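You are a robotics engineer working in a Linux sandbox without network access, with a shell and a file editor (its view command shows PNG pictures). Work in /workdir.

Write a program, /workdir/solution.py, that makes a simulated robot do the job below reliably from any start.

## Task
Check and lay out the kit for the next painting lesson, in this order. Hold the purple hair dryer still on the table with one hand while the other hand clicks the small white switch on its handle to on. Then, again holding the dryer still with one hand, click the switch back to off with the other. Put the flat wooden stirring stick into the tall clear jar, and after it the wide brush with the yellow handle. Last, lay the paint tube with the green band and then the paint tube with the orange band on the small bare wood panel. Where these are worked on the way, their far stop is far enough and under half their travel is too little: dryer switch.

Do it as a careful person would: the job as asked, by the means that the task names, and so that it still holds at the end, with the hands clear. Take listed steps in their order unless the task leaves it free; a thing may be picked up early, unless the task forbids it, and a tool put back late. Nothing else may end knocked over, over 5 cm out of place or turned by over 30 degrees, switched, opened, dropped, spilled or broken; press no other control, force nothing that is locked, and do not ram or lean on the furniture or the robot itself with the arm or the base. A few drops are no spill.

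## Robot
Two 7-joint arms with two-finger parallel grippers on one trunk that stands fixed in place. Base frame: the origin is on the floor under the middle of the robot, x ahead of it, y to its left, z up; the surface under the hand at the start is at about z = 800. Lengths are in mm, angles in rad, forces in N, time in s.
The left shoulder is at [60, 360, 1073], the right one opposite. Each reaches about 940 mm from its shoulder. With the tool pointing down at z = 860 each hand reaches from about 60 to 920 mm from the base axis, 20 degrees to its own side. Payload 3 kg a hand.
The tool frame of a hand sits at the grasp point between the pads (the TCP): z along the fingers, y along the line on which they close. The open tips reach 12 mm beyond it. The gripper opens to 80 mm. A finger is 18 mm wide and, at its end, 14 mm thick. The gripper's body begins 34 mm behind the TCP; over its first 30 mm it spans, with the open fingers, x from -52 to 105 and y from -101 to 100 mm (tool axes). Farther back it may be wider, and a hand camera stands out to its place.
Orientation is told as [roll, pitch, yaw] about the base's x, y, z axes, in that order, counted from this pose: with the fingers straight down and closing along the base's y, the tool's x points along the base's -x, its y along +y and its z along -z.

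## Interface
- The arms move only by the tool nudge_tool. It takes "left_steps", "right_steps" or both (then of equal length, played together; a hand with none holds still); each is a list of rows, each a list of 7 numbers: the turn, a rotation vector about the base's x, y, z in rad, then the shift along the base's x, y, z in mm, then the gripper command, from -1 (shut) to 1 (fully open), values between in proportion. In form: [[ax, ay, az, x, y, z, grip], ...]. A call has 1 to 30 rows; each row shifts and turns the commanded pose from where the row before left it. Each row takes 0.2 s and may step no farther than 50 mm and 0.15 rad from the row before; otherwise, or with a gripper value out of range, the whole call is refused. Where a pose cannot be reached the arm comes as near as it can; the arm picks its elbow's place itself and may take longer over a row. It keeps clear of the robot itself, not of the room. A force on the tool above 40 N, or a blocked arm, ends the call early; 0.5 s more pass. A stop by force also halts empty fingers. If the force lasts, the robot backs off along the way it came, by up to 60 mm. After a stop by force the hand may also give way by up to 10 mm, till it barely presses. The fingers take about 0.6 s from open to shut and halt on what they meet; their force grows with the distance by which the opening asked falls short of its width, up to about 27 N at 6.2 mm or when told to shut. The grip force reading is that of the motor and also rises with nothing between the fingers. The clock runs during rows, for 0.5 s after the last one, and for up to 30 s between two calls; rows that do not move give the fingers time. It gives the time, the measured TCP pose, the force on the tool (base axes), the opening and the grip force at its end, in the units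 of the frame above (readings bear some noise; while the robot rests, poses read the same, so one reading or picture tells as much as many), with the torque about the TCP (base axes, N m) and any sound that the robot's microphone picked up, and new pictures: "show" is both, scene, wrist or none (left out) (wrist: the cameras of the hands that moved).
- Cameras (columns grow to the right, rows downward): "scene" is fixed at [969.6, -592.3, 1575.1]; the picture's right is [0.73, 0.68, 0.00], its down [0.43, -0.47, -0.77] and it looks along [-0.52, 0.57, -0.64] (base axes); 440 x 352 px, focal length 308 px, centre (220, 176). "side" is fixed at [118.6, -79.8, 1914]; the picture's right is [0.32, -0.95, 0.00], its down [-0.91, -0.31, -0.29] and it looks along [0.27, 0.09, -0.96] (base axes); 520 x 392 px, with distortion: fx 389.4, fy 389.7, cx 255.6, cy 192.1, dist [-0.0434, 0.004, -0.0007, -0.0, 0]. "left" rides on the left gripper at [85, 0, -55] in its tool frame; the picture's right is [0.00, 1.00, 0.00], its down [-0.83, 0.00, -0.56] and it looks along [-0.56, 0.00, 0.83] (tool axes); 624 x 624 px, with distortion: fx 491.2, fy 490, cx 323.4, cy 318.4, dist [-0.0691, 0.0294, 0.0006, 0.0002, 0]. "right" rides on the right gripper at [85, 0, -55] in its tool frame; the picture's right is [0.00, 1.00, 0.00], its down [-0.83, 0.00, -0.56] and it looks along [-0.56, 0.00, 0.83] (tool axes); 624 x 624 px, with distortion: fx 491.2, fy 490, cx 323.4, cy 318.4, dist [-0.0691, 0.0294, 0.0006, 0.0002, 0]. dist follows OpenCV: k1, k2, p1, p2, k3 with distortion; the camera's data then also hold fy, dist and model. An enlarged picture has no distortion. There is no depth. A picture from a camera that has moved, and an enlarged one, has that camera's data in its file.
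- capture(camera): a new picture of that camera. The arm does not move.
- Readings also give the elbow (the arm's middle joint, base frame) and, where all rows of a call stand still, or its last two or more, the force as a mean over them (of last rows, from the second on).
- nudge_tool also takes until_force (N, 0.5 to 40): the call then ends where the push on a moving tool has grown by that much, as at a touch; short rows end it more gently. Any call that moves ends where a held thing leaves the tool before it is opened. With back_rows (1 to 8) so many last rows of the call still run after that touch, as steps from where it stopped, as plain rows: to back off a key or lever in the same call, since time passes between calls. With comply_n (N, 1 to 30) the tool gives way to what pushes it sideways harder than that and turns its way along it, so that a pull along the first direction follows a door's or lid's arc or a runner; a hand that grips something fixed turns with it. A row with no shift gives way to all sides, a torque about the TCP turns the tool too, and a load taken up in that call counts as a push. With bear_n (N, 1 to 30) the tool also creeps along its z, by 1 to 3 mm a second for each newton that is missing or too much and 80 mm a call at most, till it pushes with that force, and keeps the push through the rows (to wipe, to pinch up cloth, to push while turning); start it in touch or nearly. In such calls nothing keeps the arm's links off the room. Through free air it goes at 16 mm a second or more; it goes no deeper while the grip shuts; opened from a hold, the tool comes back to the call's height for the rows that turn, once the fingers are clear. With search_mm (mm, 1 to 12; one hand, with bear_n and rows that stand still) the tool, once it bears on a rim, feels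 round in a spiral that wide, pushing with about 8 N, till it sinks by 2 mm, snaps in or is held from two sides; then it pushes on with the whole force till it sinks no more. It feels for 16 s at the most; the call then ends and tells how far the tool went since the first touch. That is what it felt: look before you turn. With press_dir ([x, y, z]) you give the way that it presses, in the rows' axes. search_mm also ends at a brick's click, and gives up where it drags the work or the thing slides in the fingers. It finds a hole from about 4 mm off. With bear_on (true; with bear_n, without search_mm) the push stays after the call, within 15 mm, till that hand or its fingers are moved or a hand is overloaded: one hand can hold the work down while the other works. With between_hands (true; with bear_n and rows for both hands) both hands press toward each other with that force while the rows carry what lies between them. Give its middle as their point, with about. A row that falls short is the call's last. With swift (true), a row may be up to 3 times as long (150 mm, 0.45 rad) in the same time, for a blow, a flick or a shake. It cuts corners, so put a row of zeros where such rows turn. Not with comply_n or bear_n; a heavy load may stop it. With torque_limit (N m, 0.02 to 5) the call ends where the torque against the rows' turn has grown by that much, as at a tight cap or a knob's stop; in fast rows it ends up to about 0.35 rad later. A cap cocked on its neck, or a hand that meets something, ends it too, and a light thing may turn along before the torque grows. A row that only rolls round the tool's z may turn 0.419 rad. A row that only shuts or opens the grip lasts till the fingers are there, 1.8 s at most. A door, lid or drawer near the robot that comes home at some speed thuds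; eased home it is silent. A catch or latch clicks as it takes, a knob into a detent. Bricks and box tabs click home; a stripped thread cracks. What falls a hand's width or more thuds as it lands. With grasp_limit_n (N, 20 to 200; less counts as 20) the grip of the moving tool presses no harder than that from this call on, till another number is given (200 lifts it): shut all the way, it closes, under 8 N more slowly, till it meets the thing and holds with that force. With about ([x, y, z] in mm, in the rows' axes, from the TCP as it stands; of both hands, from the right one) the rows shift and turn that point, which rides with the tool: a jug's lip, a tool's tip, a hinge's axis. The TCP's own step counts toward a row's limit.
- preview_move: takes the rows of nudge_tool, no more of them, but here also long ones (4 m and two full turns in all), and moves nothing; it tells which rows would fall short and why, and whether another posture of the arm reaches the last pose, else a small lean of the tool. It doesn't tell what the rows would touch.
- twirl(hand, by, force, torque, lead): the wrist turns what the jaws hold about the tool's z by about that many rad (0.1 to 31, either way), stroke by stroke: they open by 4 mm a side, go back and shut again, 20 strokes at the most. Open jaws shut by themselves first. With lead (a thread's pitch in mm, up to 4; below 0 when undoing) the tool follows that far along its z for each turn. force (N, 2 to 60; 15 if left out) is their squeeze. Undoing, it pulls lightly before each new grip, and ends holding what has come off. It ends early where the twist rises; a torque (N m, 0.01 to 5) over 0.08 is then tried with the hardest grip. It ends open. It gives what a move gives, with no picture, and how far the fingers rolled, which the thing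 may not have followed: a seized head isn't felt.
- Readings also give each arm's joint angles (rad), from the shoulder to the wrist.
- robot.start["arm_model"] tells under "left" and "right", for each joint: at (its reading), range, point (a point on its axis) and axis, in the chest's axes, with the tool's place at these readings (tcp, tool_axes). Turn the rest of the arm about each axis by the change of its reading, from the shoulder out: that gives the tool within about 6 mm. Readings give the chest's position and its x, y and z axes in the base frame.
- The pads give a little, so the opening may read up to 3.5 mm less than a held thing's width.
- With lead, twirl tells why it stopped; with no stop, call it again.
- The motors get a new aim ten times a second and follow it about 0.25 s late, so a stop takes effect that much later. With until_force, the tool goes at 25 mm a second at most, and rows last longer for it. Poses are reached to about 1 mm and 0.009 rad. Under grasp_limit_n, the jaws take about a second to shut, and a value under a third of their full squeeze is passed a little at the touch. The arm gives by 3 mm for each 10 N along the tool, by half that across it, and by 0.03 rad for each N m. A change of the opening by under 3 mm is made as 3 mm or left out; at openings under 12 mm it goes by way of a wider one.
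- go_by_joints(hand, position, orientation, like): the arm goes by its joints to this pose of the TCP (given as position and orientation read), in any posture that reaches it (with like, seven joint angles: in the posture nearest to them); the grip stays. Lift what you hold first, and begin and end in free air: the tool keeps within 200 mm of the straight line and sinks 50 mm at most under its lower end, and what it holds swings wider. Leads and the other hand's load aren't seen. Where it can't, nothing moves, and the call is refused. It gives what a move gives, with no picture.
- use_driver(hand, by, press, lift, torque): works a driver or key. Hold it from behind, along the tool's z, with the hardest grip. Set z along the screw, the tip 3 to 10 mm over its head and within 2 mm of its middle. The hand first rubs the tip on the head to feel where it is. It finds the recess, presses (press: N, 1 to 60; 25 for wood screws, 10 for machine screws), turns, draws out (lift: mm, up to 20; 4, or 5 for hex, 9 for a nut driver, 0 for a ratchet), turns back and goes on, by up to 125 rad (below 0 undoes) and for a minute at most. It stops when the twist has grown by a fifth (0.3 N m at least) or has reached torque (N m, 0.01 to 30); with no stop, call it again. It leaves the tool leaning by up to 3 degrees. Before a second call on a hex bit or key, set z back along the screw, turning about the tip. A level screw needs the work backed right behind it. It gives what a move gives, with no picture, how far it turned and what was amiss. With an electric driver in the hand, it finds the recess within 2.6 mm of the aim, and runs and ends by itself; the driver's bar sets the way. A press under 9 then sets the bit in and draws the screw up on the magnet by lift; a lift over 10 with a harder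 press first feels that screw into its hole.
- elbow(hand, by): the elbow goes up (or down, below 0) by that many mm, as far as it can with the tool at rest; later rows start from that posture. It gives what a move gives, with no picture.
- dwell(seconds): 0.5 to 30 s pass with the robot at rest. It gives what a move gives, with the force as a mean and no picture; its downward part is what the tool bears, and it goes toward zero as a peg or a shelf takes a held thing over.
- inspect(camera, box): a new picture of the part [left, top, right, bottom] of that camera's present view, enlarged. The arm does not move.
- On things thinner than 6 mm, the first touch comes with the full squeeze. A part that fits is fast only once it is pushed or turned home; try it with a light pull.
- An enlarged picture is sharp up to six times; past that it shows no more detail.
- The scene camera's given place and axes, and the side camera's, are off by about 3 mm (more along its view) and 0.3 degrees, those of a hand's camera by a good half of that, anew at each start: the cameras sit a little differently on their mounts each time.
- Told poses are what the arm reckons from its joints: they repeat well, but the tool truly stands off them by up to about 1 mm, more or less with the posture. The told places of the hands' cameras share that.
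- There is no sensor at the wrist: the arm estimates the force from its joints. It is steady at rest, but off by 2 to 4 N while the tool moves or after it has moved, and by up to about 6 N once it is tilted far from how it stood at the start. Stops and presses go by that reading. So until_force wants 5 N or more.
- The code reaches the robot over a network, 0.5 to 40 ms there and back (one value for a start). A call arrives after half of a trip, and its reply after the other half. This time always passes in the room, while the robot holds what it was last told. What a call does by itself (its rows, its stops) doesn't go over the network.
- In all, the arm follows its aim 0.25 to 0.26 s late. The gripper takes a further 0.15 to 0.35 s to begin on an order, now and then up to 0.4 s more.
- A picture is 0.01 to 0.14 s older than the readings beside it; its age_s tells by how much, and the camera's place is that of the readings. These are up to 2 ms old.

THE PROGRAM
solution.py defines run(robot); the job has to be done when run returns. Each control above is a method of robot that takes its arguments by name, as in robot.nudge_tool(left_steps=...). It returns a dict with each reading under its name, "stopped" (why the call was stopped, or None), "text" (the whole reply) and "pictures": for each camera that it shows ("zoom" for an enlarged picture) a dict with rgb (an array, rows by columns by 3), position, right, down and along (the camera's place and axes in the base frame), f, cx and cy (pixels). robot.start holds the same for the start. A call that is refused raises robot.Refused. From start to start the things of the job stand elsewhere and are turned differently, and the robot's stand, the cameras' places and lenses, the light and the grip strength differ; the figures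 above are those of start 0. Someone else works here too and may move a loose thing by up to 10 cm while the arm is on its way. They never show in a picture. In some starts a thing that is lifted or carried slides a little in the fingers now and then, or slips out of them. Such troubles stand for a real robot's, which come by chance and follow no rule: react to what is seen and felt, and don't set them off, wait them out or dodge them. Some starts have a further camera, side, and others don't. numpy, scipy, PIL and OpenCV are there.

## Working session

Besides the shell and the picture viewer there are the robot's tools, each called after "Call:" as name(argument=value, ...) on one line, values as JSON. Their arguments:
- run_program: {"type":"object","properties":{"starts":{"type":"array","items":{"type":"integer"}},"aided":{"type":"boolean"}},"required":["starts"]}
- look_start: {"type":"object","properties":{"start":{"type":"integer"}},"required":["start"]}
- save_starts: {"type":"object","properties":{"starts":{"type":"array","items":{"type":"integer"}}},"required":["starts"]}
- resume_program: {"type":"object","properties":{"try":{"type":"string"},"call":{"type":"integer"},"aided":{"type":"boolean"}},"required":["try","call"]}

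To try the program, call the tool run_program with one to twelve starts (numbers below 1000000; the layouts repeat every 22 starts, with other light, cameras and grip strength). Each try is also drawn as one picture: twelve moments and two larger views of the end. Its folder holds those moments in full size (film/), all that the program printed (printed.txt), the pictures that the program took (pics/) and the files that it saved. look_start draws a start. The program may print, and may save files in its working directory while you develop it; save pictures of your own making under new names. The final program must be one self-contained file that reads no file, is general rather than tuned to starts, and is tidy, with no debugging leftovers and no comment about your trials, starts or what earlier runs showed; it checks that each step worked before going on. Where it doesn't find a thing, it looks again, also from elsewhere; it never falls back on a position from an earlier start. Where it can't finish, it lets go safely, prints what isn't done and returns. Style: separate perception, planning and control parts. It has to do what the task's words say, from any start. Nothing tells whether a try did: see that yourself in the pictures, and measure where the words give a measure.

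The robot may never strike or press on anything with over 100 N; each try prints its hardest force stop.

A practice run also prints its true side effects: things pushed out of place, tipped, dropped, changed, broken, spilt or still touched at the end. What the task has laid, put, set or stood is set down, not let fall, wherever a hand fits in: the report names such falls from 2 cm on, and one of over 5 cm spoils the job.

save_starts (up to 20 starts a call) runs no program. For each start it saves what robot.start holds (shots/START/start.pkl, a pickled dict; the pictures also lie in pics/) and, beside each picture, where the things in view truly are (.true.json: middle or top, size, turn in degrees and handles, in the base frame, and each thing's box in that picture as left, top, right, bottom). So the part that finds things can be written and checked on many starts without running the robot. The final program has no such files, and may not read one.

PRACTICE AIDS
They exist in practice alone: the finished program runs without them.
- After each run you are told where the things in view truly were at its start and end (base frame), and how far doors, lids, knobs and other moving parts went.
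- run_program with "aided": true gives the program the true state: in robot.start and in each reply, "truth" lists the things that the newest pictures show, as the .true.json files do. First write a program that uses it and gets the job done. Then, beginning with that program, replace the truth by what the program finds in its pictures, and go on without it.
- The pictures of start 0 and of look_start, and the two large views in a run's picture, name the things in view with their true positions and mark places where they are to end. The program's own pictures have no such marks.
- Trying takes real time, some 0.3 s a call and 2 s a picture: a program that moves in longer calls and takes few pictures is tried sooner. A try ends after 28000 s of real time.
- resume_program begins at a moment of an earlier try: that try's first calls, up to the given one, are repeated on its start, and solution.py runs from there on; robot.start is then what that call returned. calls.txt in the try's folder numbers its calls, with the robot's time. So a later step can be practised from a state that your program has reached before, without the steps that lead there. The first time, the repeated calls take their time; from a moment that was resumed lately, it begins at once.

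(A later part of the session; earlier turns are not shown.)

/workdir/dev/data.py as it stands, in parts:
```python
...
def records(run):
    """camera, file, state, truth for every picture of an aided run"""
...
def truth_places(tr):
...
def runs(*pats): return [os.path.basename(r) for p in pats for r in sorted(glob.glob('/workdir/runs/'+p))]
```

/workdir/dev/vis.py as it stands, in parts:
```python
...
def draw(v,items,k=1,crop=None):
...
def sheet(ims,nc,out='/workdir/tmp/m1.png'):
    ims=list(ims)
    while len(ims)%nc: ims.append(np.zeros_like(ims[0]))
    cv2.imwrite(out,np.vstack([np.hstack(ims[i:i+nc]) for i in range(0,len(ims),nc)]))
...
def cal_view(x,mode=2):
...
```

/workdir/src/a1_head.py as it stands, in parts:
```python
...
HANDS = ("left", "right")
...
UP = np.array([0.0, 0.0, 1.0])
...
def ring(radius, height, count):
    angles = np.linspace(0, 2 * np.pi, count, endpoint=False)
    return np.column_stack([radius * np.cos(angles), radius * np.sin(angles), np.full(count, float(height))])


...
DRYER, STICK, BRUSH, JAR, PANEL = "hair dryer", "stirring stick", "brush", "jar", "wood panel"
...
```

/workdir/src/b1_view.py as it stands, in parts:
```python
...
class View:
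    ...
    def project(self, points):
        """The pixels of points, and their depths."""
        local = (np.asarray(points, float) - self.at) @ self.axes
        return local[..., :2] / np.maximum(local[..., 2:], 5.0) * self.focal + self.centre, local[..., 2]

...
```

```bash
cd /workdir && cat src/d_task.py src/e_ctrl.py
```

```text
# ======================================================================================
# Planning: where the hands go
# ======================================================================================

SWIVELS = (0.0, -0.7, 0.7)
OPENING = {STICK: 34.0, BRUSH: 30.0, GREEN: 52.0, ORANGE: 52.0}
LET_GO = {STICK: 25.0, BRUSH: 24.0, GREEN: 45.0, ORANGE: 45.0}
KNOB_OPENING = 26.0
HOVER = 130.0


@dataclass
class Station:
    """A piece of work: the tool's poses from the working one outward, and the arm's posture at each."""
    hand: str
    poses: list
    joints: np.ndarray
    cost: float
    grip: Pose = None


def stack(poses):
    return np.array([pose.at for pose in poses]), np.array([pose.axes for pose in poses])


def raised(pose, *heights):
    return [pose] + [pose.shifted(UP * height) for height in heights]


def camera_pose(target, distance, yaw, lean):
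    """The tool pose from which the hand's camera looks at the target, leaning toward yaw."""
    axes = turn(UP, yaw) @ tool_axes(lean - CAMERA_PITCH, -1)
    along = np.sin(lean) * heading(yaw) - np.cos(lean) * UP
    return Pose(np.asarray(target) - distance * along - axes @ MOUNT.at, axes)


def grips(name, reseat=False):
    """Ways to take a thing from the table: tool poses in the thing's frame, each with a cost."""
    def grip(along, pitch, side, roll=0.0, height=0.0, lift=0.0):
        axes = tool_axes(pitch, side, roll)
        return Pose(np.array([along, 0, max(height, tip_drop(axes, OPENING[name]) + lift)]), axes)

    if name in (GREEN, ORANGE):
        return [(grip(along, pitch, side, roll, 13.5, 1.5), abs(along - 20) / 25 + 2 * pitch ** 2 + 25 * roll ** 2)
                for along in (20, 32, 8) for pitch in (0, -0.25, 0.25, -0.5, 0.5, -0.7, 0.7) for side in (1, -1)
                for roll in (0, -0.1, 0.1, -0.2, 0.2)]
    if reseat:
        return [(grip(along, pitch, side), abs(along) / 60 + pitch ** 2) for along in (0, -25, 25, -50, 50, -65)
                for pitch in (0, -0.35, 0.35) for side in (1, -1)]
    if name == STICK:
        ends = [Pose.flat([0, 0, 0], angle) for angle in (0, np.pi)]
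        return [(end @ grip(inset - 75, pitch, 1), 0.0) for end in ends for inset in (10, 22)
                for pitch in (0.8, 0.7, 0.58, 0.42)]
    return [(grip(inset - 100, pitch, side), abs(inset - 30) / 30) for inset in (30, 20, 42)
            for pitch, side in ((0.7, 1), (0.5, 1), (0.3, 1), (0.1, 1), (0.25, -1))]


class Planner:
    """Chooses postures and paths, given where the things are and how the arms stand."""

    def __init__(self, arms, world):
        self.arms, self.world = arms, world

    def scene(self, partner, target=None, without=(), **hand):
        """The obstacles for one arm; partner is the other arm's bulk, target the thing to be touched."""
        balls = {name: self.world.balls(name) for name in self.world.places if name not in without}
        target = balls.pop(target, NO_BALLS)
        tall = balls.pop(JAR, NO_BALLS)
        return Scene(np.vstack([NO_BALLS, *balls.values()]), tall, partner, target, **hand)

    def stations(self, hand, paths, scene, costs=0.0):
        """Of the paths (lists of tool poses), those that the arm can follow, the best first."""
        if not paths:
            return []
        arm, count = self.arms[hand], len(paths)
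        index = np.tile(np.arange(count), len(SWIVELS))
        cost = np.broadcast_to(np.asarray(costs, float), count)[index]
        trail = []
        for step in range(len(paths[0])):
            at, axes = stack([path[step] for path in paths])
            if trail:
                joints, found = arm.solve(trail[-1], at[index], axes[index], 5)
            else:
                joints, found = arm.reach(at[index], axes[index], np.repeat(SWIVELS, count))
            cost = cost + np.where(found, arm.strain(joints), np.inf) / len(paths[0])
            keep = np.isfinite(cost)
            room = arm.room(joints[keep], scene) if keep.any() else np.zeros(0)
            cost[keep] += np.where(room > 0, 0.002 * np.maximum(0, 20 - room) ** 2, np.inf)
            keep = np.isfinite(cost)
            if not keep.any():
                return []
            index, cost, trail = index[keep], cost[keep], [joints[keep] for joints in trail + [joints]]
        trail = np.stack(trail, 1)
        return [Station(hand, paths[index[k]], trail[k], float(cost[k])) for k in np.argsort(cost)]

    def route(self, hand, start, goal, scene):
        """Postures that lead from start to goal through free air, straight in the joints between them."""
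        arm = self.arms[hand]
        ends = np.array([start, goal])
        slack = np.minimum(arm.room(ends, scene), 12.0) - 2
        at, axes, _, _ = arm.forward(ends)
        floor = min(at[:, 2].min() - 15, TABLE + 130)

        def free(postures):
            legs = [np.linspace(a, b, int(np.abs(b - a).max() / 0.04) + 2) for a, b in zip(postures, postures[1:])]
            path = np.vstack(legs)
            from_ends = np.abs(path[:, None] - ends).max(2)
            needed = np.minimum((slack + 60 * from_ends).min(1), 20.0)
            return arm.forward(path)[0][:, 2].min() > floor and (arm.room(path, scene) > needed).all()

        if free(ends):
            return [goal]
        rng = np.random.default_rng(0)
        middle = ends.mean(0)
        lifted = [arm.solve(ends, at + UP * height, axes, 8)[0] for height in (80, 160, 260)]
        detours = [[pair[0]] for pair in lifted] + [[pair[1]] for pair in lifted] + [list(pair) for pair in lifted]
        for spread in np.linspace(0.1, 0.9, 60):
            via = np.clip(middle + spread * rng.normal(size=7) - [0, spread / 2, 0, 0, 0, 0, 0], arm.low + 0.25, arm.high - 0.25)
            detours += [[via], [lifted[1][0], via, lifted[1][1]]]
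        detours.sort(key=lambda vias: np.linalg.norm(np.diff([start, *vias, goal], axis=0)[:, :6], axis=1).sum())
        for vias in detours:
            if np.isfinite(arm.strain(np.array(vias))).all() and free([start, *vias, goal]):
                return [*vias, goal]
        return None

    def legs(self, hand, start, goal):
        """Splits a straight move in the joints until the tool's path stays near the chord of each piece."""
        at = self.arms[hand].forward(np.linspace(start, goal, 15))[0]
        stray = np.linalg.norm(at - np.linspace(at[0], at[-1], 15), axis=1).max()
        if stray < 130 and at[:, 2].min() > min(at[0, 2], at[-1, 2]) - 25:
            return [goal]
        middle = (start + goal) / 2
        return self.legs(hand, start, middle) + self.legs(hand, middle, goal)

    def rest(self, hand):
        """A posture out of the other arm's way."""
        arm = self.arms[hand]
        at = arm.points[0] + [270, 10 * -arm.inward, 230]
        return arm.reach(at[None], TOOL_DOWN[None], 0.0)[0][0]

    def resting_bulk(self, hand):
        return self.arms[hand].bulk(self.rest(hand))

    def views(self, hand, now, target, scene, distances=(300, 360), leans=(0.0, 0.25, 0.5)):
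        """Stations from which the hand's camera sees the target."""
        choices = list(itertools.product(distances, leans, np.linspace(-np.pi, np.pi, 12, endpoint=False)))
        stations = self.stations(hand, [[camera_pose(target, far, yaw, lean)] for far, lean, yaw in choices], scene,
                                 [3 * lean ** 2 + (far - distances[0]) / 200 for far, lean, _ in choices])
        return sorted(stations, key=lambda station: station.cost + 0.25 * np.linalg.norm(station.joints[0] - now))

    # ---- the dryer ----

    def holds(self, hand):
        """Stations that grip the dryer's barrel near the nozzle, or else the end of its handle."""
        paths, costs = [], []
        sites = [([0, along, DRYER_AXIS], -np.pi / 2, abs(along - 104) / 25) for along in (104, 94, 116)]
        sites.append(([HANDLE_END - 18, 0, DRYER_AXIS], np.pi, 1.5))
        for (at, yaw, cost), pitch, side, roll in itertools.product(
                sites, (0.15, 0.3, 0.45, 0.6, 0.75), (1, -1), (0, -0.2, 0.2, -0.4, 0.4, -0.55, 0.55)):
            axes = tool_axes(pitch, side, roll)
            pose = self.world.places[DRYER] @ Pose.flat(at, yaw) @ Pose(np.zeros(3), axes)
            if pose.at[2] - tip_drop(axes, 72) > TABLE + 4:
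                back = pose.shifted(-45 * pose.axes[:, 2])
                paths.append([pose, back, back.shifted(UP * 90)])
                costs.append(cost + pitch ** 2 + 3 * roll ** 2)
        return self.stations(hand, paths, self.scene(self.resting_bulk(other(hand)), DRYER, opening=72.0), costs)

    @staticmethod
    def pinch(pitch, side, roll):
        """The tool pose that takes the switch's knob by its sides, in a frame on the knob's top."""
        axes = tool_axes(pitch, side, roll)
        at = -(TIP - 3) * axes[:, 2]
        return Pose(np.array([at[0], at[1], tip_drop(tool_axes(pitch, side), 0) - 6.0 + 3 * abs(roll)]), axes)

    def clicks(self, hand, partner):
        """Stations that pinch the switch at either end of its travel."""
        knob = self.world.places[DRYER] @ Pose.flat([KNOB_OFF, 0, KNOB_TOP], 0)
        paths, costs = [], []
        for pitch, side, roll in itertools.product((0, -0.15, 0.15, -0.3, 0.3, -0.45), (1, -1), (0, 0.1, 0.2, -0.1, -0.2)):
            off = knob @ self.pinch(pitch, side, roll)
            paths.append([off.shifted(-(KNOB_TRAVEL + 3) * knob.axes[:, 0]), *raised(off, 45, 100)])
            costs.append(8 * pitch ** 2 + 40 * roll ** 2)
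        return self.stations(hand, paths, self.scene(partner, DRYER, opening=KNOB_OPENING), costs)

    def hold_and_click(self):
        """Pairs of stations, one to hold the dryer and one to work its switch, the best first."""
        pairs = []
        for holder in HANDS:
            holds = self.holds(holder)
            if not holds:
                continue
            postures = np.array([hold.joints[0] for hold in holds])
            for click in self.clicks(other(holder), NO_BALLS):
                bulk = np.vstack([self.arms[click.hand].bulk(joints, KNOB_OPENING) for joints in click.joints])
                room = self.arms[holder].room(postures, Scene(NO_BALLS, NO_BALLS, bulk, opening=55.0))
                costs = [hold.cost + click.cost + 0.004 * max(0, 25 - gap) ** 2 if gap > 0 else np.inf
                         for hold, gap in zip(holds, room)]
                if np.isfinite(min(costs)):
                    pairs.append((min(costs), holds[int(np.argmin(costs))], click))
        return [pair[1:] for pair in sorted(pairs, key=lambda pair: pair[0])]

    # ---- picking up and putting down ----

    def picks(self, hand, name, reseat=False):
        """Stations that take the thing from the table, the best one for each grip."""
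        place, options = self.world.places[name], grips(name, reseat)
        paths = [raised(place @ grip, 30, HOVER) for grip, _ in options]
        scene = self.scene(self.resting_bulk(other(hand)), name, opening=OPENING[name])
        best = {}
        for station in self.stations(hand, paths, scene, [cost for _, cost in options]):
            best.setdefault(id(station.poses), replace(station, grip=place.inverse() @ station.poses[0]))
        return list(best.values())

    def into_jar(self, hand, name, grip):
        """Stations that stand the held thing in the jar, leaning away from the hand, as deep as the hand allows."""
        jar, foot = self.world.places[JAR].at, Pose.flat([LENGTH[name] / 2, 0, AXIS_HEIGHT[name]], 0)
        if grip.at[0] > 0:
            foot = Pose.flat([0, 0, 0], np.pi) @ foot
        held = foot.inverse() @ grip
        boxes = np.vstack([HAND_BOXES, finger_boxes(LET_GO[name])])
        heights = np.arange(JAR_FLOOR, 60, 1.5)
        inside = self.world.inside(JAR)
        paths, costs = [], []
        for lean, forward, aside in itertools.product((0.25, 0.12), (-20, -8, 4), (0, -14, 14) if len(inside) else (0,)):
            axes = turn([0, 1, 0], lean) @ np.array([[0, 0, -1.0], [0, -1, 0], [-1, 0, 0]])
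            pose = Pose(np.array([forward, aside, 0.0]), axes) @ held
            gaps = box_gaps(boxes, pose.at + heights[:, None] * UP, np.tile(pose.axes, (len(heights), 1, 1)), JAR_RIM)
            clear = np.minimum.accumulate(gaps[::-1])[::-1] > 5
            if not clear.any():
                continue
            height = heights[clear.argmax()]
            fall = height - JAR_FLOOR
            shaft = np.array([forward, aside, height]) - np.linspace(0, JAR_HEIGHT - height, 12)[:, None] * axes[:, 0]
            wall = JAR_FOOT - 3 + (JAR_RADIUS - JAR_FOOT) * shaft[:, 2] / JAR_HEIGHT - np.hypot(shaft[:, 0], shaft[:, 1])
            if fall > 36 or wall.min() < 14:
                continue
            mouth = pose.shifted([-forward, -aside, JAR_HEIGHT + 25])
            for yaw in np.linspace(-np.pi, np.pi, 16, endpoint=False):
                frame = Pose.flat(jar, yaw)
                path = [frame @ pose.shifted(UP * height), frame @ mouth]
                path.insert(1, Pose((path[0].at + path[1].at) / 2, path[0].axes))
                crowding = ball_gaps(frame.apply(shaft[:8])[None], np.full(8, 8.0), inside)[0]
                paths.append(path)
                costs.append((fall / 12) ** 2 + 0.02 * max(0, 22 - wall.min()) ** 2 + 0.01 * max(0, 10 - crowding) ** 2)
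        scene = self.scene(self.resting_bulk(other(hand)), without=(name, JAR, STICK), opening=LET_GO[name])
        stations = self.stations(hand, paths, scene, costs)
        if not stations:
            return []
        _, _, centres, radii = self.arms[hand].links(np.array([station.joints[0] for station in stations]))
        gaps = ball_gaps(centres, radii, self.world.balls(JAR))
        return [station for station, gap in zip(stations, gaps) if gap > 15]

    def onto_panel(self, hand, name, grip, slots):
        """Stations that lay the held tube at one of the slots: places in the panel's frame, each with a cost."""
        panel = self.world.places[PANEL]
        paths = [raised(panel @ slot @ grip, 30, 100) for slot, _ in slots]
        scene = self.scene(self.resting_bulk(other(hand)), without=(name, PANEL), opening=LET_GO[name])
        return self.stations(hand, paths, scene, [cost for _, cost in slots])

    def slots(self, name):
        """Places for a tube that lie within the panel and leave room for the other tube."""
        panel, top = self.world.places[PANEL], PANEL_SIZE[2]
        fellow = ORANGE if name == GREEN else GREEN
        if not self.world.lies_on_panel(fellow):
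            return ([(Pose.flat([0, y, top], yaw), 0.0) for y in (-31, 31) for yaw in (0, np.pi)]
                    + [(Pose.flat([x, 0, top], yaw), 1.5) for x in (-38, 38) for yaw in (-np.pi / 2, np.pi / 2)])
        taken, options = panel.inverse().carry(self.world.balls(fellow)), []
        for x, y, yaw in itertools.product(np.arange(-45, 46, 7.5), np.arange(-37.5, 38, 7.5), np.radians(np.arange(0, 360, 15))):
            slot = Pose.flat([x, y, top], yaw)
            balls = slot.carry(TUBE_BALLS)
            edge = (np.array(PANEL_SIZE[:2]) / 2 - np.abs(balls[:, :2]) - balls[:, 3:]).min()
            if edge > -12:
                gap = ball_gaps(balls[None, :, :3], balls[:, 3], taken)[0]
                if gap > 5:
                    options.append((slot, 0.012 * max(0, 12 - edge) ** 2 + 0.006 * max(0, 24 - gap) ** 2))
        return sorted(options, key=lambda option: option[1])[:40]

    def puts(self, hand, name, grip):
        """Stations that put the held thing where the job wants it."""
        if name in (STICK, BRUSH):
            return self.into_jar(hand, name, grip)
        return self.onto_panel(hand, name, grip, self.slots(name))

    def transfers(self, name):
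        """Stations that take the thing so that it can be put in its place afterwards, the best first."""
        picks = sorted((pick for hand in HANDS for pick in self.picks(hand, name)), key=lambda pick: pick.cost)
        plans = []
        for pick in picks:
            if plans and pick.cost > min(plan.cost for plan in plans) - 0.3:
                break
            puts = self.puts(pick.hand, name, pick.grip)
            if puts:
                plans.append(replace(pick, cost=pick.cost + puts[0].cost))
        return sorted(plans, key=lambda plan: plan.cost)


# ======================================================================================
# Control
# ======================================================================================

class Driver:
    """Moves the arms and keeps their latest readings."""

    def __init__(self, robot):
        self.robot, self.state = robot, robot.start
        self.openings = {hand: 80.0 for hand in HANDS}

    def call(self, control, **arguments):
        try:
            reply = getattr(self.robot, control)(**arguments)
        except self.robot.Refused as refusal:
            raise Trouble(f"{control} was refused: {refusal}") from refusal
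        if "left_position" in reply:
            self.state = reply
        return reply

    def pose(self, hand):
        axes = Rotation.from_euler("xyz", self.state[f"{hand}_orientation"]).as_matrix() @ TOOL_DOWN
        return Pose(np.array(self.state[f"{hand}_position"]), axes)

    def joints(self, hand):
        return np.array(self.state[f"{hand}_joint angles"])

    def width(self, hand):
        return self.state[f"{hand}_gripper_width"]

    def force(self, hand):
        return np.array(self.state[f"{hand}_ft_force"])

    def rows(self, hand, rows, **options):
        """Plays rows of turn and shift with the grip as it is. Tells why they were cut short, if they were."""
        grip = float(np.clip(self.openings[hand] / 40 - 1, -1, 1))
        steps = [[*map(float, row), grip] for row in rows]
        for first in range(0, len(steps), 30):
            stopped = self.call("nudge_tool", **{f"{hand}_steps": steps[first:first + 30]}, **options)["stopped"]
            if stopped:
                return stopped
        return None

    def slide(self, hand, goal, step=30.0, **options):
        """Moves the tool in a straight line."""
        now = self.pose(hand)
        move = np.r_[Rotation.from_matrix(goal.axes @ now.axes.T).as_rotvec(), goal.at - now.at]
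        count = int(max(1, np.ceil(np.linalg.norm(move[3:]) / step), np.ceil(np.linalg.norm(move[:3]) / 0.12)))
        return self.rows(hand, [move / count] * count, **options)

    def shift(self, hand, by, step=30.0, **options):
        return self.slide(hand, self.pose(hand).shifted(by), step, **options)

    def jaws(self, hand, opening, **options):
        self.openings[hand] = opening
        self.rows(hand, [np.zeros(6)], **options)
        return self.width(hand)

    def swing(self, hand, pose, joints):
        """Moves the arm by its joints into the posture that has this tool pose."""
        orientation = Rotation.from_matrix(pose.axes @ TOOL_DOWN).as_euler("xyz")
        return self.call("go_by_joints", hand=hand, position=pose.at.tolist(), orientation=orientation.tolist(),
                         like=joints.tolist())["stopped"]
```

```bash
cd /workdir && cat dev/job1.py dev/truthlib.py dev/common.py dev/data.py dev/vis.py
```

```text
import pickle
VF=open('verbose.txt','w')
def vp(*a): print(*a,file=VF,flush=True)
np.set_printoptions(precision=2,suppress=True,linewidth=200)
class LogDriver(Driver):
    truth={}; log=[]; held=None
    def call(self,control,**a):
        r=super().call(control,**a)
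        for t in r.get('truth') or []:
            o=self.truth.get(t['name'])
            if o and t['name']!=self.held and np.linalg.norm(np.subtract(o['centre'],t['centre']))>8 and t['name']!='dryer switch': print('JUMP',len(self.log)+1,t['name'],o['centre'],o.get('yaw'),t['centre'],t.get('yaw'),'L',self.state['left_position'],'R',self.state['right_position'])
            self.truth[t['name']]=t
        h=a.get('hand') or ('left' if 'left_steps' in a else 'right')
        self.log.append((control,a,{k:v for k,v in r.items() if k!='pictures'}))
        if 'left_position' in r:
            extra={k:v for k,v in r.items() if not k.startswith(('left','right','chest')) and k not in('text','truth','pictures','time_s','stopped')}
            vp(f"  [{len(self.log)}] {r['time_s']} {control[:5]} {h} p={r[h+'_position']} F={r[h+'_ft_force']} w={r[h+'_gripper_width']} gf={r[h+'_grip_force']} {r['stopped'] or ''} {extra or ''}")
        return r
class Job:
    def __init__(s,robot):
        st=robot.start; s.d=LogDriver(robot); s.w=World()
        for t in st['truth']: s.d.truth[t['name']]=t
        chest=Pose(np.array(st['chest position']),np.array(st['chest axes']).T)
        s.arms={h:Arm(st['arm_model'][h],chest) for h in HANDS}; s.P=Planner(s.arms,s.w); s.done=set()
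    def see(s,cam=None):
        if cam:
            s.d.call('capture',camera=cam)
            if cam in HANDS: s.d.call('capture',camera='scene')
        for n,t in s.d.truth.items():
            if n in NAMES and NAMES[n] not in s.done:
                p=truth_place(t); o=s.w.places.get(NAMES[n])
                if o is not None and np.linalg.norm(o.at-p.at)>5: vp('MOVED',n,o.at,p.at)
                s.w.places[NAMES[n]]=p
    def tr(s,n):
        t=s.d.truth[n]; vp('TRUTH',n,{k:v for k,v in t.items() if k in('centre','yaw','tilt','now','foot_top_z')})
    def travel(s,h,q,load=None,without=()):
        sc=s.P.scene(s.arms[other(h)].bulk(s.d.joints(other(h))),without=without,load=load)
        a=s.d.joints(h); route=s.P.route(h,a,q,sc)
        if route is None: raise Trouble('no route')
        for b in route:
            for leg in s.P.legs(h,a,b):
                s.d.swing(h,s.arms[h].pose(leg),leg); e=np.abs(s.d.joints(h)-leg).max()
                if e>0.03: vp('posture off',s.d.joints(h),leg)
            a=b
    def rest(s,h):
        if np.abs(s.d.joints(h)-s.P.rest(h)).max()>.1: s.travel(h,s.P.rest(h))
    def dryer(s):
        d=s.d; hold,click=s.P.hold_and_click()[0]; H,C=hold.hand,click.hand
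        s.rest(C); s.travel(H,hold.joints[-1]); s.see(H)
        d.jaws(H,72); d.slide(H,hold.poses[1]); d.slide(H,hold.poses[0],15); d.jaws(H,0); s.see('scene'); s.tr('hair dryer')
        d.jaws(C,KNOB_OPENING); s.travel(C,click.joints[-1]); s.see(C); s.tr('dryer switch')
        for direction in (-1,1):
            t=d.truth['dryer switch']; ax=s.w.places[DRYER].axes
            knob=Pose(np.array(t['centre'])+[0,0,4],ax); g=s.w.places[DRYER].inverse()@click.poses[1]
            p=knob@Pose(g.at-[KNOB_OFF,0,KNOB_TOP],g.axes)
            d.slide(C,p.shifted(UP*20)); d.call('capture',camera=C); d.slide(C,p,5,until_force=8); d.jaws(C,0,grasp_limit_n=20); d.call('capture',camera=C); s.tr('dryer switch')
            d.rows(C,[np.r_[0,0,0,direction*ax[:,0]*1.5]]*10); s.tr('dryer switch'); print('switch',d.truth['dryer switch']['now'],d.force(C),d.width(C),d.width(H))
            d.jaws(C,KNOB_OPENING); d.shift(C,UP*60); s.see(C); s.tr('dryer switch'); s.tr('hair dryer')
        d.slide(C,click.poses[-1]); s.rest(C)
        d.jaws(H,72); d.slide(H,hold.poses[1]); d.slide(H,hold.poses[2]); s.tr('hair dryer')
    def move(s,n):
        d=s.d; tn=[k for k,v in NAMES.items() if v==n][0]
        s.see(); pl=s.P.transfers(n)
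        if not pl: print('NO PLAN',n); return
        p=pl[0]; h=p.hand; s.rest(other(h)); d.jaws(h,OPENING[n]); s.travel(h,p.joints[-1]); s.see(h); s.tr(tn)
        g=s.w.places[n]@p.grip; vp('grasp',n,g.at)
        d.slide(h,g.shifted(UP*30)); s.see(h)
        if n in(STICK,BRUSH):
            d.slide(h,g.shifted(UP*5)); d.shift(h,-UP*9,1,until_force=5)
        else: d.slide(h,g,10,until_force=10)
        d.held=tn; d.jaws(h,0,grasp_limit_n=20 if n in(GREEN,ORANGE) else 200); s.tr(tn)
        grip=s.w.places[n].inverse()@d.pose(h)
        d.shift(h,UP*30,10); s.see(h); s.tr(tn); d.shift(h,UP*100); s.done.add(n); del s.w.places[n]
        put=s.P.puts(h,n,grip)[0]
        s.travel(h,put.joints[-1],load=grip.inverse().carry(BALLS[n])); s.see(h); s.tr(tn); o=d.pose(h)@grip.inverse(); vp('expected',o.at,np.degrees(np.arcsin(o.axes[2,0])))
        d.slide(h,put.poses[1]); 
        d.slide(h,put.poses[0].shifted(UP*8)); d.slide(h,put.poses[0].shifted(-UP*(0 if n==STICK else 3)),2,until_force=5); s.see(h); d.call('capture',camera='scene'); s.tr(tn); o=d.pose(h)@grip.inverse(); vp('expected',o.at,np.degrees(np.arcsin(o.axes[2,0])))
        d.jaws(h,LET_GO[n]); s.tr(tn)
        if n in(STICK,BRUSH):
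            q=d.pose(h); d.shift(h,UP*50-q.axes[:,2]*40); d.shift(h,UP*60); d.jaws(h,80)
            v=s.P.views(h,d.joints(h),s.w.places[JAR].at+UP*170,s.P.scene(s.P.resting_bulk(other(h))),distances=(240,300))[0]; s.travel(h,v.joints[0])
        else: d.shift(h,UP*100); s.w.places[n]=o
        s.see(h); s.tr(tn); s.tr('clear water jar'); d.held=None
def run(robot):
    j=Job(robot)
    try:
        d=j.d
        def both(goals):
            mv={h:np.r_[Rotation.from_matrix(g.axes@d.pose(h).axes.T).as_rotvec(),g.at-d.pose(h).at] for h,g in goals.items()}
            n=int(max(max(np.linalg.norm(m[3:])/40,np.linalg.norm(m[:3])/.12) for m in mv.values()))+1
            d.call('nudge_tool',**{h+'_steps':[[*(m/n),1.0]]*n for h,m in mv.items()},show='both')
        both({h:Pose(np.array([600.,y,1250]),TOOL_DOWN) for h,y in zip(HANDS,(200,-200))})
        both({h:Pose(np.array([400.,y,1250]),turn([0,1,0],.35)@TOOL_DOWN) for h,y in zip(HANDS,(240,-180))})
        j.see('scene')
        j.dryer()
        for n in (STICK,BRUSH,GREEN,ORANGE): j.move(n)
        for h in HANDS: j.rest(h)
    except Trouble as e: print('TROUBLE',e)
    finally: pickle.dump(j.d.log,open('log.pkl','wb'))
NAMES={'hair dryer':DRYER,'stirring stick':STICK,'clear water jar':JAR,'yellow gesso brush':BRUSH,'green paint tube':GREEN,'orange paint tube':ORANGE,'bare wood panel':PANEL}
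def truth_place(t):
    n=NAMES[t['name']]; yaw=np.radians(t['yaw']); c=np.array([t['centre'][0],t['centre'][1],TABLE])
    if n==DRYER: return Pose.flat(c,yaw-np.pi/2)@Pose.flat([-59.5,-38,0],0)
    if n==PANEL: return Pose.flat(c,yaw-np.pi/2)
    return Pose.flat(c,yaw)
import pickle,sys,json,time,os,glob
os.environ.setdefault('OMP_NUM_THREADS','1')
for f in sorted(glob.glob('/workdir/src/[a-d]*.py'))+['/workdir/dev/truthlib.py']: exec(compile(open(f).read(),f,'exec'))
np.set_printoptions(precision=2,suppress=True,linewidth=200)
def gd(g): return 'x%.0f z%.0f p%.2f r%.2f s%+d'%(g.at[0],g.at[2],np.arcsin(g.axes[0,2]),np.arcsin(g.axes[1,2]),np.sign(g.axes[0,0]))
def setup(s):
    st=pickle.load(open(f'/workdir/shots/{s}/start.pkl','rb'))
    chest=Pose(np.array(st['chest position']),np.array(st['chest axes']).T)
    arms={h:Arm(st['arm_model'][h],chest) for h in HANDS}
    w=World()
    for c in ['scene','side','left','right']:
        f=f'/workdir/shots/{s}/pics/000_{c}.true.json'
        if os.path.exists(f):
            for t in json.load(open(f))['things']:
                if t['name'] in NAMES: w.places[NAMES[t['name']]]=truth_place(t)
    return st,arms,w,Planner(arms,w)
exec(open('/workdir/dev/common.py').read())
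def load_pic(f):
    m=json.load(open(f[:-4]+'.json')); m['rgb']=cv2.imread(f)[...,::-1].copy(); return m
def records(run):
    """camera, file, state, truth for every picture of an aided run"""
    run='/workdir/runs/'+run; out=[]
    files=sorted(f for f in glob.glob(run+'/pics/*.png') if not os.path.basename(f).startswith('000'))
    if os.path.exists(run+'/survey.pkl'):
        d=pickle.load(open(run+'/survey.pkl','rb')); tr={}
        for v in d['views']:
            for t in v.get('truth') or []: tr[t['name']]=t
        for i,v in enumerate(d['views']):
            for c in v['pictures']: out.append(dict(camera=c,file=f'{run}/pics/{i+1:03d}_{c}.png',state={k:x for k,x in v.items() if k!='pictures'},truth=tr,survey=True))
        return out
    log=pickle.load(open(run+'/log.pkl','rb'))
    groups={}
    for f in files: groups.setdefault(os.path.basename(f)[:3],[]).append(f)
    groups=[groups[k] for k in sorted(groups)]; state=None; tr={}; g=0
    for i,(control,a,r) in enumerate(log):
        if 'left_position' in r: state=r
        for t in r.get('truth') or []: tr[t['name']]=t
        if control in('capture','inspect') or a.get('show'):
            t2=dict(tr)
            if i+1<len(log) and log[i+1][0]=='capture':
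                for t in log[i+1][2].get('truth') or []: t2[t['name']]=t
            for f in groups[g]:
                if state: out.append(dict(camera=os.path.basename(f)[4:-4],file=f,state=state,truth=t2,survey=control!='capture',call=i+1))
            g+=1
    assert g==len(groups),(g,len(groups))
    return out
def tool_pose(state,h): return Pose(np.array(state[h+'_position']),Rotation.from_euler('xyz',state[h+'_orientation']).as_matrix()@TOOL_DOWN)
def truth_places(tr):
    out={}
    for n,t in tr.items():
        if n in NAMES:
            p=truth_place(t); N=NAMES[n]
            if N in(GREEN,ORANGE):
                if t['centre'][2]>822: continue
                if t['centre'][2]>814: p=p.shifted(UP*9)
            if N in(STICK,BRUSH) and t['centre'][2]>810: continue
            out[N]=p
    return out
def runs(*pats): return [os.path.basename(r) for p in pats for r in sorted(glob.glob('/workdir/runs/'+p))]
exec(open('/workdir/dev/data.py').read())
COL={'purple':(255,0,255),'wood':(0,0,255),'yellow':(255,0,0),'green':(0,255,0),'orange':(255,255,0),'dark':(0,255,255),'':(255,255,255)}
def raw_view(x):
    p=load_pic(x['file']); v=View(p,Pose(np.array(p['position']),np.array([p['right'],p['down'],p['along']]).T))
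    if x['camera'] in HANDS:
        T=tool_pose(x['state'],x['camera']); half=x['state'][x['camera']+'_gripper_width']/2
        for s in (-1,1):
            v.clear[v.region(T.apply(np.vstack([box([-11,s*(half-2),-10],[11,s*(half+17),13]),box([-13,s*(half+10),-36],[13,s*(half+32),-20])])))]=0
    wh=v.table_colour(); v.balance(wh if wh is not None else np.full(3,130.)); return v
def draw(v,items,k=1,crop=None):
    im=cv2.resize(np.clip(v.rgb[...,::-1]*(0.6+0.4*v.clear[...,None])*1.25,0,255).astype(np.uint8),None,fx=k,fy=k,interpolation=cv2.INTER_CUBIC)
    for parts,pose in items:
        for part in parts:
            o=(np.clip(v.outline(pose.apply(part.points)),-3000,3000)+.5)*k-.5
            cv2.polylines(im,[np.round(o*8).astype(np.int32)],True,COL.get(part.paint,(0,128,255)),1,cv2.LINE_AA,3)
    if crop:
        c=(v.project(crop[0])[0]*k).astype(int); h=crop[1]//2
        im=cv2.getRectSubPix(im,(2*h,2*h),(float(c[0]),float(c[1])))
    return im
def sheet(ims,nc,out='/workdir/tmp/m1.png'):
    ims=list(ims)
    while len(ims)%nc: ims.append(np.zeros_like(ims[0]))
    cv2.imwrite(out,np.vstack([np.hstack(ims[i:i+nc]) for i in range(0,len(ims),nc)]))
def err(n,p,t):
    d=(t.inverse()@p); a=np.degrees(d.yaw)
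    if n in(STICK,PANEL): a=(a+90)%180-90
    return np.r_[d.at[:2],a]
CAL={}
def calib(run):
    if run not in CAL:
        f=f'/workdir/tmp/cal_{run}.pkl'
        if os.path.exists(f): CAL[run]=pickle.load(open(f,'rb'))
        else:
            R=records(run); CAL[run]={}
            for h in HANDS:
                xs=[x for x in R if x['camera']==h and x['survey']]
                if not xs: CAL[run][h]=calib('004_start0')[h]; continue
                CAL[run][h]=mount_error(load_pic(xs[0]['file']),[raw_view(x) for x in xs],80)
            pickle.dump(CAL[run],open(f,'wb'))
    return CAL[run]
def cal_view(x,mode=2):
    run=x['file'].split('/')[-3]; p=load_pic(x['file']); C=Pose(np.array(p['position']),np.array([p['right'],p['down'],p['along']]).T)
    if x['camera'] not in HANDS: return raw_view(x)
    T=C@MOUNT.inverse()
    if mode==2: C=Pose((tool_pose(x['state'],x['camera'])@MOUNT).at,C.axes)
    e=calib(run)[x['camera']] if mode else np.zeros(3)
    v=View(p,C.shifted(C.axes@e))
    if mode==2: T=Pose(tool_pose(x['state'],x['camera']).at,T.axes)
    for b in finger_blocks(x['state'][x['camera']+'_gripper_width']): v.clear[v.region(T.apply(b))]=0
    wh=v.table_colour(); v.balance(wh if wh is not None else np.full(3,130.)); return v
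```

```bash
cd /workdir && ls runs runs/007_start20 runs/007_start20/pics | head -150; cat runs/007_start20/printed.txt; cat dev/t_find.py dev/t_close.py dev/t_plan.py; cat shots/0/pics/000_scene.true.json | head -c 3500
```

```text
runs:
003_start0
004_start0
004_start1
004_start10
004_start11
004_start2
004_start3
004_start4
004_start5
004_start6
004_start7
004_start8
004_start9
005_start10
006_start0
007_start12
007_start13
007_start14
007_start17
007_start18
007_start20

runs/007_start20:
calls.txt
film
film.png
log.pkl
pics
printed.txt
solution.py
verbose.txt

runs/007_start20/pics:
000_left.json
000_left.png
000_right.json
000_right.png
000_scene.json
000_scene.png
000_side.json
000_side.png
001_left.json
001_left.png
001_right.json
001_right.png
001_scene.json
001_scene.png
002_left.json
002_left.png
002_right.json
002_right.png
002_scene.json
002_scene.png
003_scene.json
003_scene.png
007_right.json
007_right.png
008_scene.json
008_scene.png
014_scene.json
014_scene.png
019_left.json
019_left.png
020_scene.json
020_scene.png
022_left.json
022_left.png
025_left.json
025_left.png
030_left.json
030_left.png
031_scene.json
031_scene.png
033_left.json
033_left.png
036_left.json
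036_left.png
041_left.json
041_left.png
042_scene.json
042_scene.png
053_right.json
053_right.png
054_scene.json
054_scene.png
056_right.json
056_right.png
057_scene.json
057_scene.png
062_right.json
062_right.png
063_scene.json
063_scene.png
068_right.json
068_right.png
069_scene.json
069_scene.png
073_right.json
073_right.png
074_scene.json
074_scene.png
075_scene.json
075_scene.png
083_right.json
083_right.png
084_scene.json
084_scene.png
090_left.json
090_left.png
091_scene.json
091_scene.png
093_left.json
093_left.png
094_scene.json
094_scene.png
099_left.json
099_left.png
100_scene.json
100_scene.png
106_left.json
106_left.png
107_scene.json
107_scene.png
111_left.json
111_left.png
112_scene.json
112_scene.png
113_scene.json
113_scene.png
120_left.json
120_left.png
121_scene.json
121_scene.png
124_left.json
124_left.png
125_scene.json
125_scene.png
127_left.json
127_left.png
128_scene.json
128_scene.png
132_left.json
132_left.png
133_scene.json
133_scene.png
136_left.json
136_left.png
137_scene.json
137_scene.png
switch 13.0 [-2.9  0.1  1.6] 11.6 51.5
switch -0.0 [ 4.2 -2.   0. ] 11.6 51.5
JUMP 118 hair dryer cord [212.0, -360.0, 650.0] None [214.0, -352.0, 650.0] None L [259.1, -188.4, 816.5] R [330.0, -370.1, 1303.0]
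JUMP 119 hair dryer cord [214.0, -352.0, 650.0] None [204.0, -352.0, 666.0] None L [259.8, -188.3, 846.7] R [330.1, -370.1, 1303.0]
JUMP 122 hair dryer [434.0, -191.0, 835.0] -95.0 [431.0, -191.0, 861.0] -93.0 L [259.6, -188.9, 947.4] R [330.1, -370.3, 1302.9]
JUMP 122 hair dryer cord [204.0, -351.0, 666.0] None [201.0, -351.0, 718.0] None L [259.6, -188.9, 947.4] R [330.1, -370.3, 1302.9]
JUMP 123 hair dryer [431.0, -191.0, 861.0] -93.0 [412.0, -161.0, 834.0] -105.0 L [669.8, -81.2, 924.9] R [330.1, -370.1, 1303.0]
exec(open('/workdir/dev/vis.py').read())
out=[]
for r in runs(*sys.argv[2:]):
    for x in records(r):
        if x['camera'] not in HANDS or not x['survey']: continue
        v=cal_view(x); T=truth_places(x['truth'])
        for n in PARTS:
            t0=time.time(); S=[sight_at(v,n,c) for c in candidates(v,n,TABLE)]
            tq=agreement(v,PARTS[n],T[n]) if n in T else (0,0)
            out.append((x['file'],n,tq,[(err(n,s.pose,T[n]) if n in T else np.full(3,999),s.quality,s.share,s.pose) for s in S],time.time()-t0))
pickle.dump([(a,b,c,[(e,q,sh,(p.at,p.yaw)) for e,q,sh,p in d],t) for a,b,c,d,t in out],open(sys.argv[1],'wb'))
exec(open('/workdir/dev/vis.py').read())
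res={}; ims=[]
for r in runs(*sys.argv[1:]):
    for x in records(r):
        if x['camera'] not in HANDS or x['survey']: continue
        T=truth_places(x['truth']); tp=tool_pose(x['state'],x['camera']); v=None
        for n in PARTS:
            if n in T and np.linalg.norm(T[n].at-tp.at)<230 and x['state'][x['camera']+'_gripper_width']>(40 if n in(GREEN,ORANGE) else 24):
                v=v or cal_view(x)
                if agreement(v,PARTS[n],T[n])[1]<.3: continue
                s=sight_at(v,n,T[n]@Pose.flat([3,-3,0],.1 if n in(GREEN,ORANGE) else .02)); e=err(n,s.pose,T[n]); res.setdefault(n,[]).append([*e,s.quality,s.share])
                if abs(e[2])>3 or np.hypot(*e[:2])>3.5 or s.quality<.75:
                    print(x['file'][14:],n,e,round(s.quality,2),round(s.share,2),(tp.at[2]-800).round()); ims.append(cv2.resize(draw(v,[(PARTS[n],s.pose)]),(380,380)))
for n,g in res.items(): g=np.array(g); print(n,len(g),'mean',g.mean(0),'std',g.std(0),'qmin',g[:,3].min())
sheet(ims[:15],5)
import pickle,sys,json,time
for f in ['src/a_head.py','src/b0_world.py','src/c_plan.py','src/d_task.py','dev/truthlib.py']: exec(open(f).read())
np.set_printoptions(precision=2,suppress=True,linewidth=200)
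def gd(g): return 'x%.0f p%.2f r%.2f s%+d'%(g.at[0],np.arcsin(g.axes[0,2]),np.arcsin(g.axes[1,2]),np.sign(g.axes[0,0]))
for s in map(int,sys.argv[1:]):
    st=pickle.load(open(f'shots/{s}/start.pkl','rb'))
    chest=Pose(np.array(st['chest position']),np.array(st['chest axes']).T)
    arms={h:Arm(st['arm_model'][h],chest) for h in HANDS}
    w=World()
    for c in ['scene','side','left','right']:
        for t in json.load(open(f'shots/{s}/pics/000_{c}.true.json'))['things']:
            if t['name'] in NAMES: w.places[NAMES[t['name']]]=truth_place(t)
    P=Planner(arms,w); t0=time.time()
    pairs=P.hold_and_click()
    if pairs:
        h,c=pairs[0]; g=w.places[DRYER].inverse()@h.poses[0]; k=w.places[DRYER].inverse()@c.poses[1]
        print(s,'hold',h.hand,'%.1f'%h.cost,g.at,g.axes[:,2],'cam',g.axes[:,0].round(1),'click %.1f'%c.cost,gd(k),'t%.1f'%(time.time()-t0))
    else: print(s,'NO PAIR')
    for n in (STICK,BRUSH,GREEN,ORANGE):
        t0=time.time(); pl=P.transfers(n)
        if not pl: print('   NO',n,[len(P.picks(h,n)) for h in HANDS]); continue
        p=pl[0]; put=P.puts(p.hand,n,p.grip)[0]; o=put.poses[0]@p.grip.inverse()
        ends=o.apply([[LENGTH[n]/2,0,0],[-LENGTH[n]/2,0,0]])
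        print('  ',n[:6],p.hand,'cost %.1f put %.1f'%(p.cost,put.cost),gd(p.grip),'low %.0f'%ends[:,2].min(),p.joints[0],put.joints[0],'t%.1f'%(time.time()-t0))
        if n in (GREEN,ORANGE): w.places[n]=o
        else: del w.places[n]
{"time_s": 0.0, "things": [{"name": "hair dryer", "centre": [590.0, -194.0, 835.0], "size": [184.0, 190.0, 71.0], "yaw": 90.0, "tilt": 0, "foot_top_z": [800.0, 871.0], "handles": [[640.0, -232.0, 835.0]], "box": [175, 218, 237, 285]}, {"name": "dryer switch", "centre": [599.0, -232.0, 855.0], "moves": "slides", "axis": [-1.0, 0.0, 0.0], "now": 0.0, "shut_open": [0.0, 13.0]}, {"name": "stirring stick", "centre": [490.0, 97.0, 801.0], "size": [150.0, 16.0, 3.0], "yaw": 146.0, "tilt": 0, "foot_top_z": [800.0, 803.0], "box": [245, 182, 261, 210]}, {"name": "clear water jar", "centre": [434.0, 282.0, 885.0], "size": [98.0, 96.0, 170.0], "yaw": 23.0, "tilt": 0, "foot_top_z": [800.0, 970.0], "box": [258, 124, 288, 173]}, {"name": "yellow gesso brush", "centre": [369.0, -176.0, 805.0], "size": [200.0, 28.0, 10.0], "yaw": 10.0, "tilt": 1, "foot_top_z": [799.0, 811.0], "box": [151, 206, 200, 233]}, {"name": "green paint tube", "centre": [324.0, -250.0, 809.0], "size": [118.0, 43.0, 27.0], "yaw": 7.0, "tilt": 8, "foot_top_z": [787.0, 831.0], "box": [131, 212, 163, 232]}, {"name": "bare wood panel", "centre": [700.0, -50.0, 804.0], "size": [127.0, 152.0, 9.0], "yaw": 90.0, "tilt": 0, "foot_top_z": [800.0, 809.0], "box": [244, 226, 310, 280]}, {"name": "orange paint tube", "centre": [777.0, -177.0, 810.0], "size": [118.0, 43.0, 27.0], "yaw": -159.0, "tilt": 7, "foot_top_z": [789.0, 830.0], "box": [251, 281, 297, 312]}]}
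```

View /workdir/start0/pics/000_side.png

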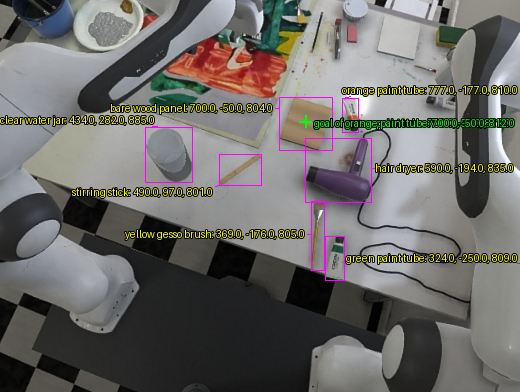

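```bash
cd /workdir && cat > dev/t_jar0.py <<'E'
exec(open('/workdir/dev/vis.py').read())
ims=[]
for r in runs('004*','007*'):
    got=[]
    for x in records(r):
        if x['camera'] not in HANDS or not x['survey']: continue
        v=cal_view(x); T=truth_places(x['truth'])
        if JAR not in T: continue
        c=T[JAR].at
        px=v.project(np.vstack([c+ring(48,170,12),c+ring(43,0,12)]))[0]
        share=((px>0)&(px<624)).all(1).mean()
        got.append(round(share,1))
        if share>.7 and len(ims)<200: ims.append(draw(v,[],1,(c+UP*85,250)))
    print(r,c[:2],got)
print(len(ims)); sheet(ims[::1][:35],7)
E
python dev/t_jar0.py
```

```text
004_start0 [434. 282.] [np.float64(0.0), np.float64(0.0), np.float64(0.0), np.float64(1.0), np.float64(0.0), np.float64(1.0)]
004_start1 [378. 251.] [np.float64(0.0), np.float64(0.0), np.float64(0.0), np.float64(1.0), np.float64(0.0), np.float64(1.0)]
004_start10 [544. 235.] [np.float64(0.0), np.float64(0.8), np.float64(0.0), np.float64(1.0), np.float64(0.0), np.float64(1.0)]
004_start11 [375. 286.] [np.float64(0.0), np.float64(0.0), np.float64(0.0), np.float64(1.0), np.float64(0.0), np.float64(1.0)]
004_start2 [411. 221.] [np.float64(0.0), np.float64(0.0), np.float64(0.0), np.float64(1.0), np.float64(0.0), np.float64(1.0)]
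004_start3 [522. 282.] [np.float64(0.0), np.float64(0.6), np.float64(0.0), np.float64(1.0), np.float64(0.0), np.float64(1.0)]
004_start4 [331. 247.] [np.float64(0.0), np.float64(0.0), np.float64(0.0), np.float64(1.0), np.float64(0.0), np.float64(1.0)]
004_start5 [352.  53.] [np.float64(0.0), np.float64(0.0), np.float64(0.6), np.float64(0.8), np.float64(0.3), np.float64(0.8)]
004_start6 [298. 188.] [np.float64(0.0), np.float64(0.0), np.float64(0.0), np.float64(1.0), np.float64(0.0), np.float64(1.0)]
004_start7 [425. 207.] [np.float64(0.0), np.float64(0.0), np.float64(0.0), np.float64(1.0), np.float64(0.0), np.float64(1.0)]
004_start8 [517. 292.] [np.float64(0.0), np.float64(0.6), np.float64(0.0), np.float64(1.0), np.float64(0.0), np.float64(1.0)]
004_start9 [307. 288.] [np.float64(0.0), np.float64(0.0), np.float64(0.0), np.float64(1.0), np.float64(0.0), np.float64(1.0)]
007_start12 [569. 191.] [np.float64(1.0), np.float64(0.0), np.float64(1.0), np.float64(0.2)]
007_start13 [375. 230.] [np.float64(0.0), np.float64(0.0), np.float64(1.0), np.float64(0.0)]
007_start14 [446. 217.] [np.float64(0.0), np.float64(0.0), np.float64(1.0), np.float64(0.0)]
007_start17 [345. 239.] [np.float64(0.0), np.float64(0.0), np.float64(1.0), np.float64(0.0)]
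007_start18 [547. 131.] [np.float64(0.8), np.float64(0.0), np.float64(1.0), np.float64(0.4)]
007_start20 [269. 275.] [np.float64(0.0), np.float64(0.0), np.float64(1.0), np.float64(0.0)]
33
```

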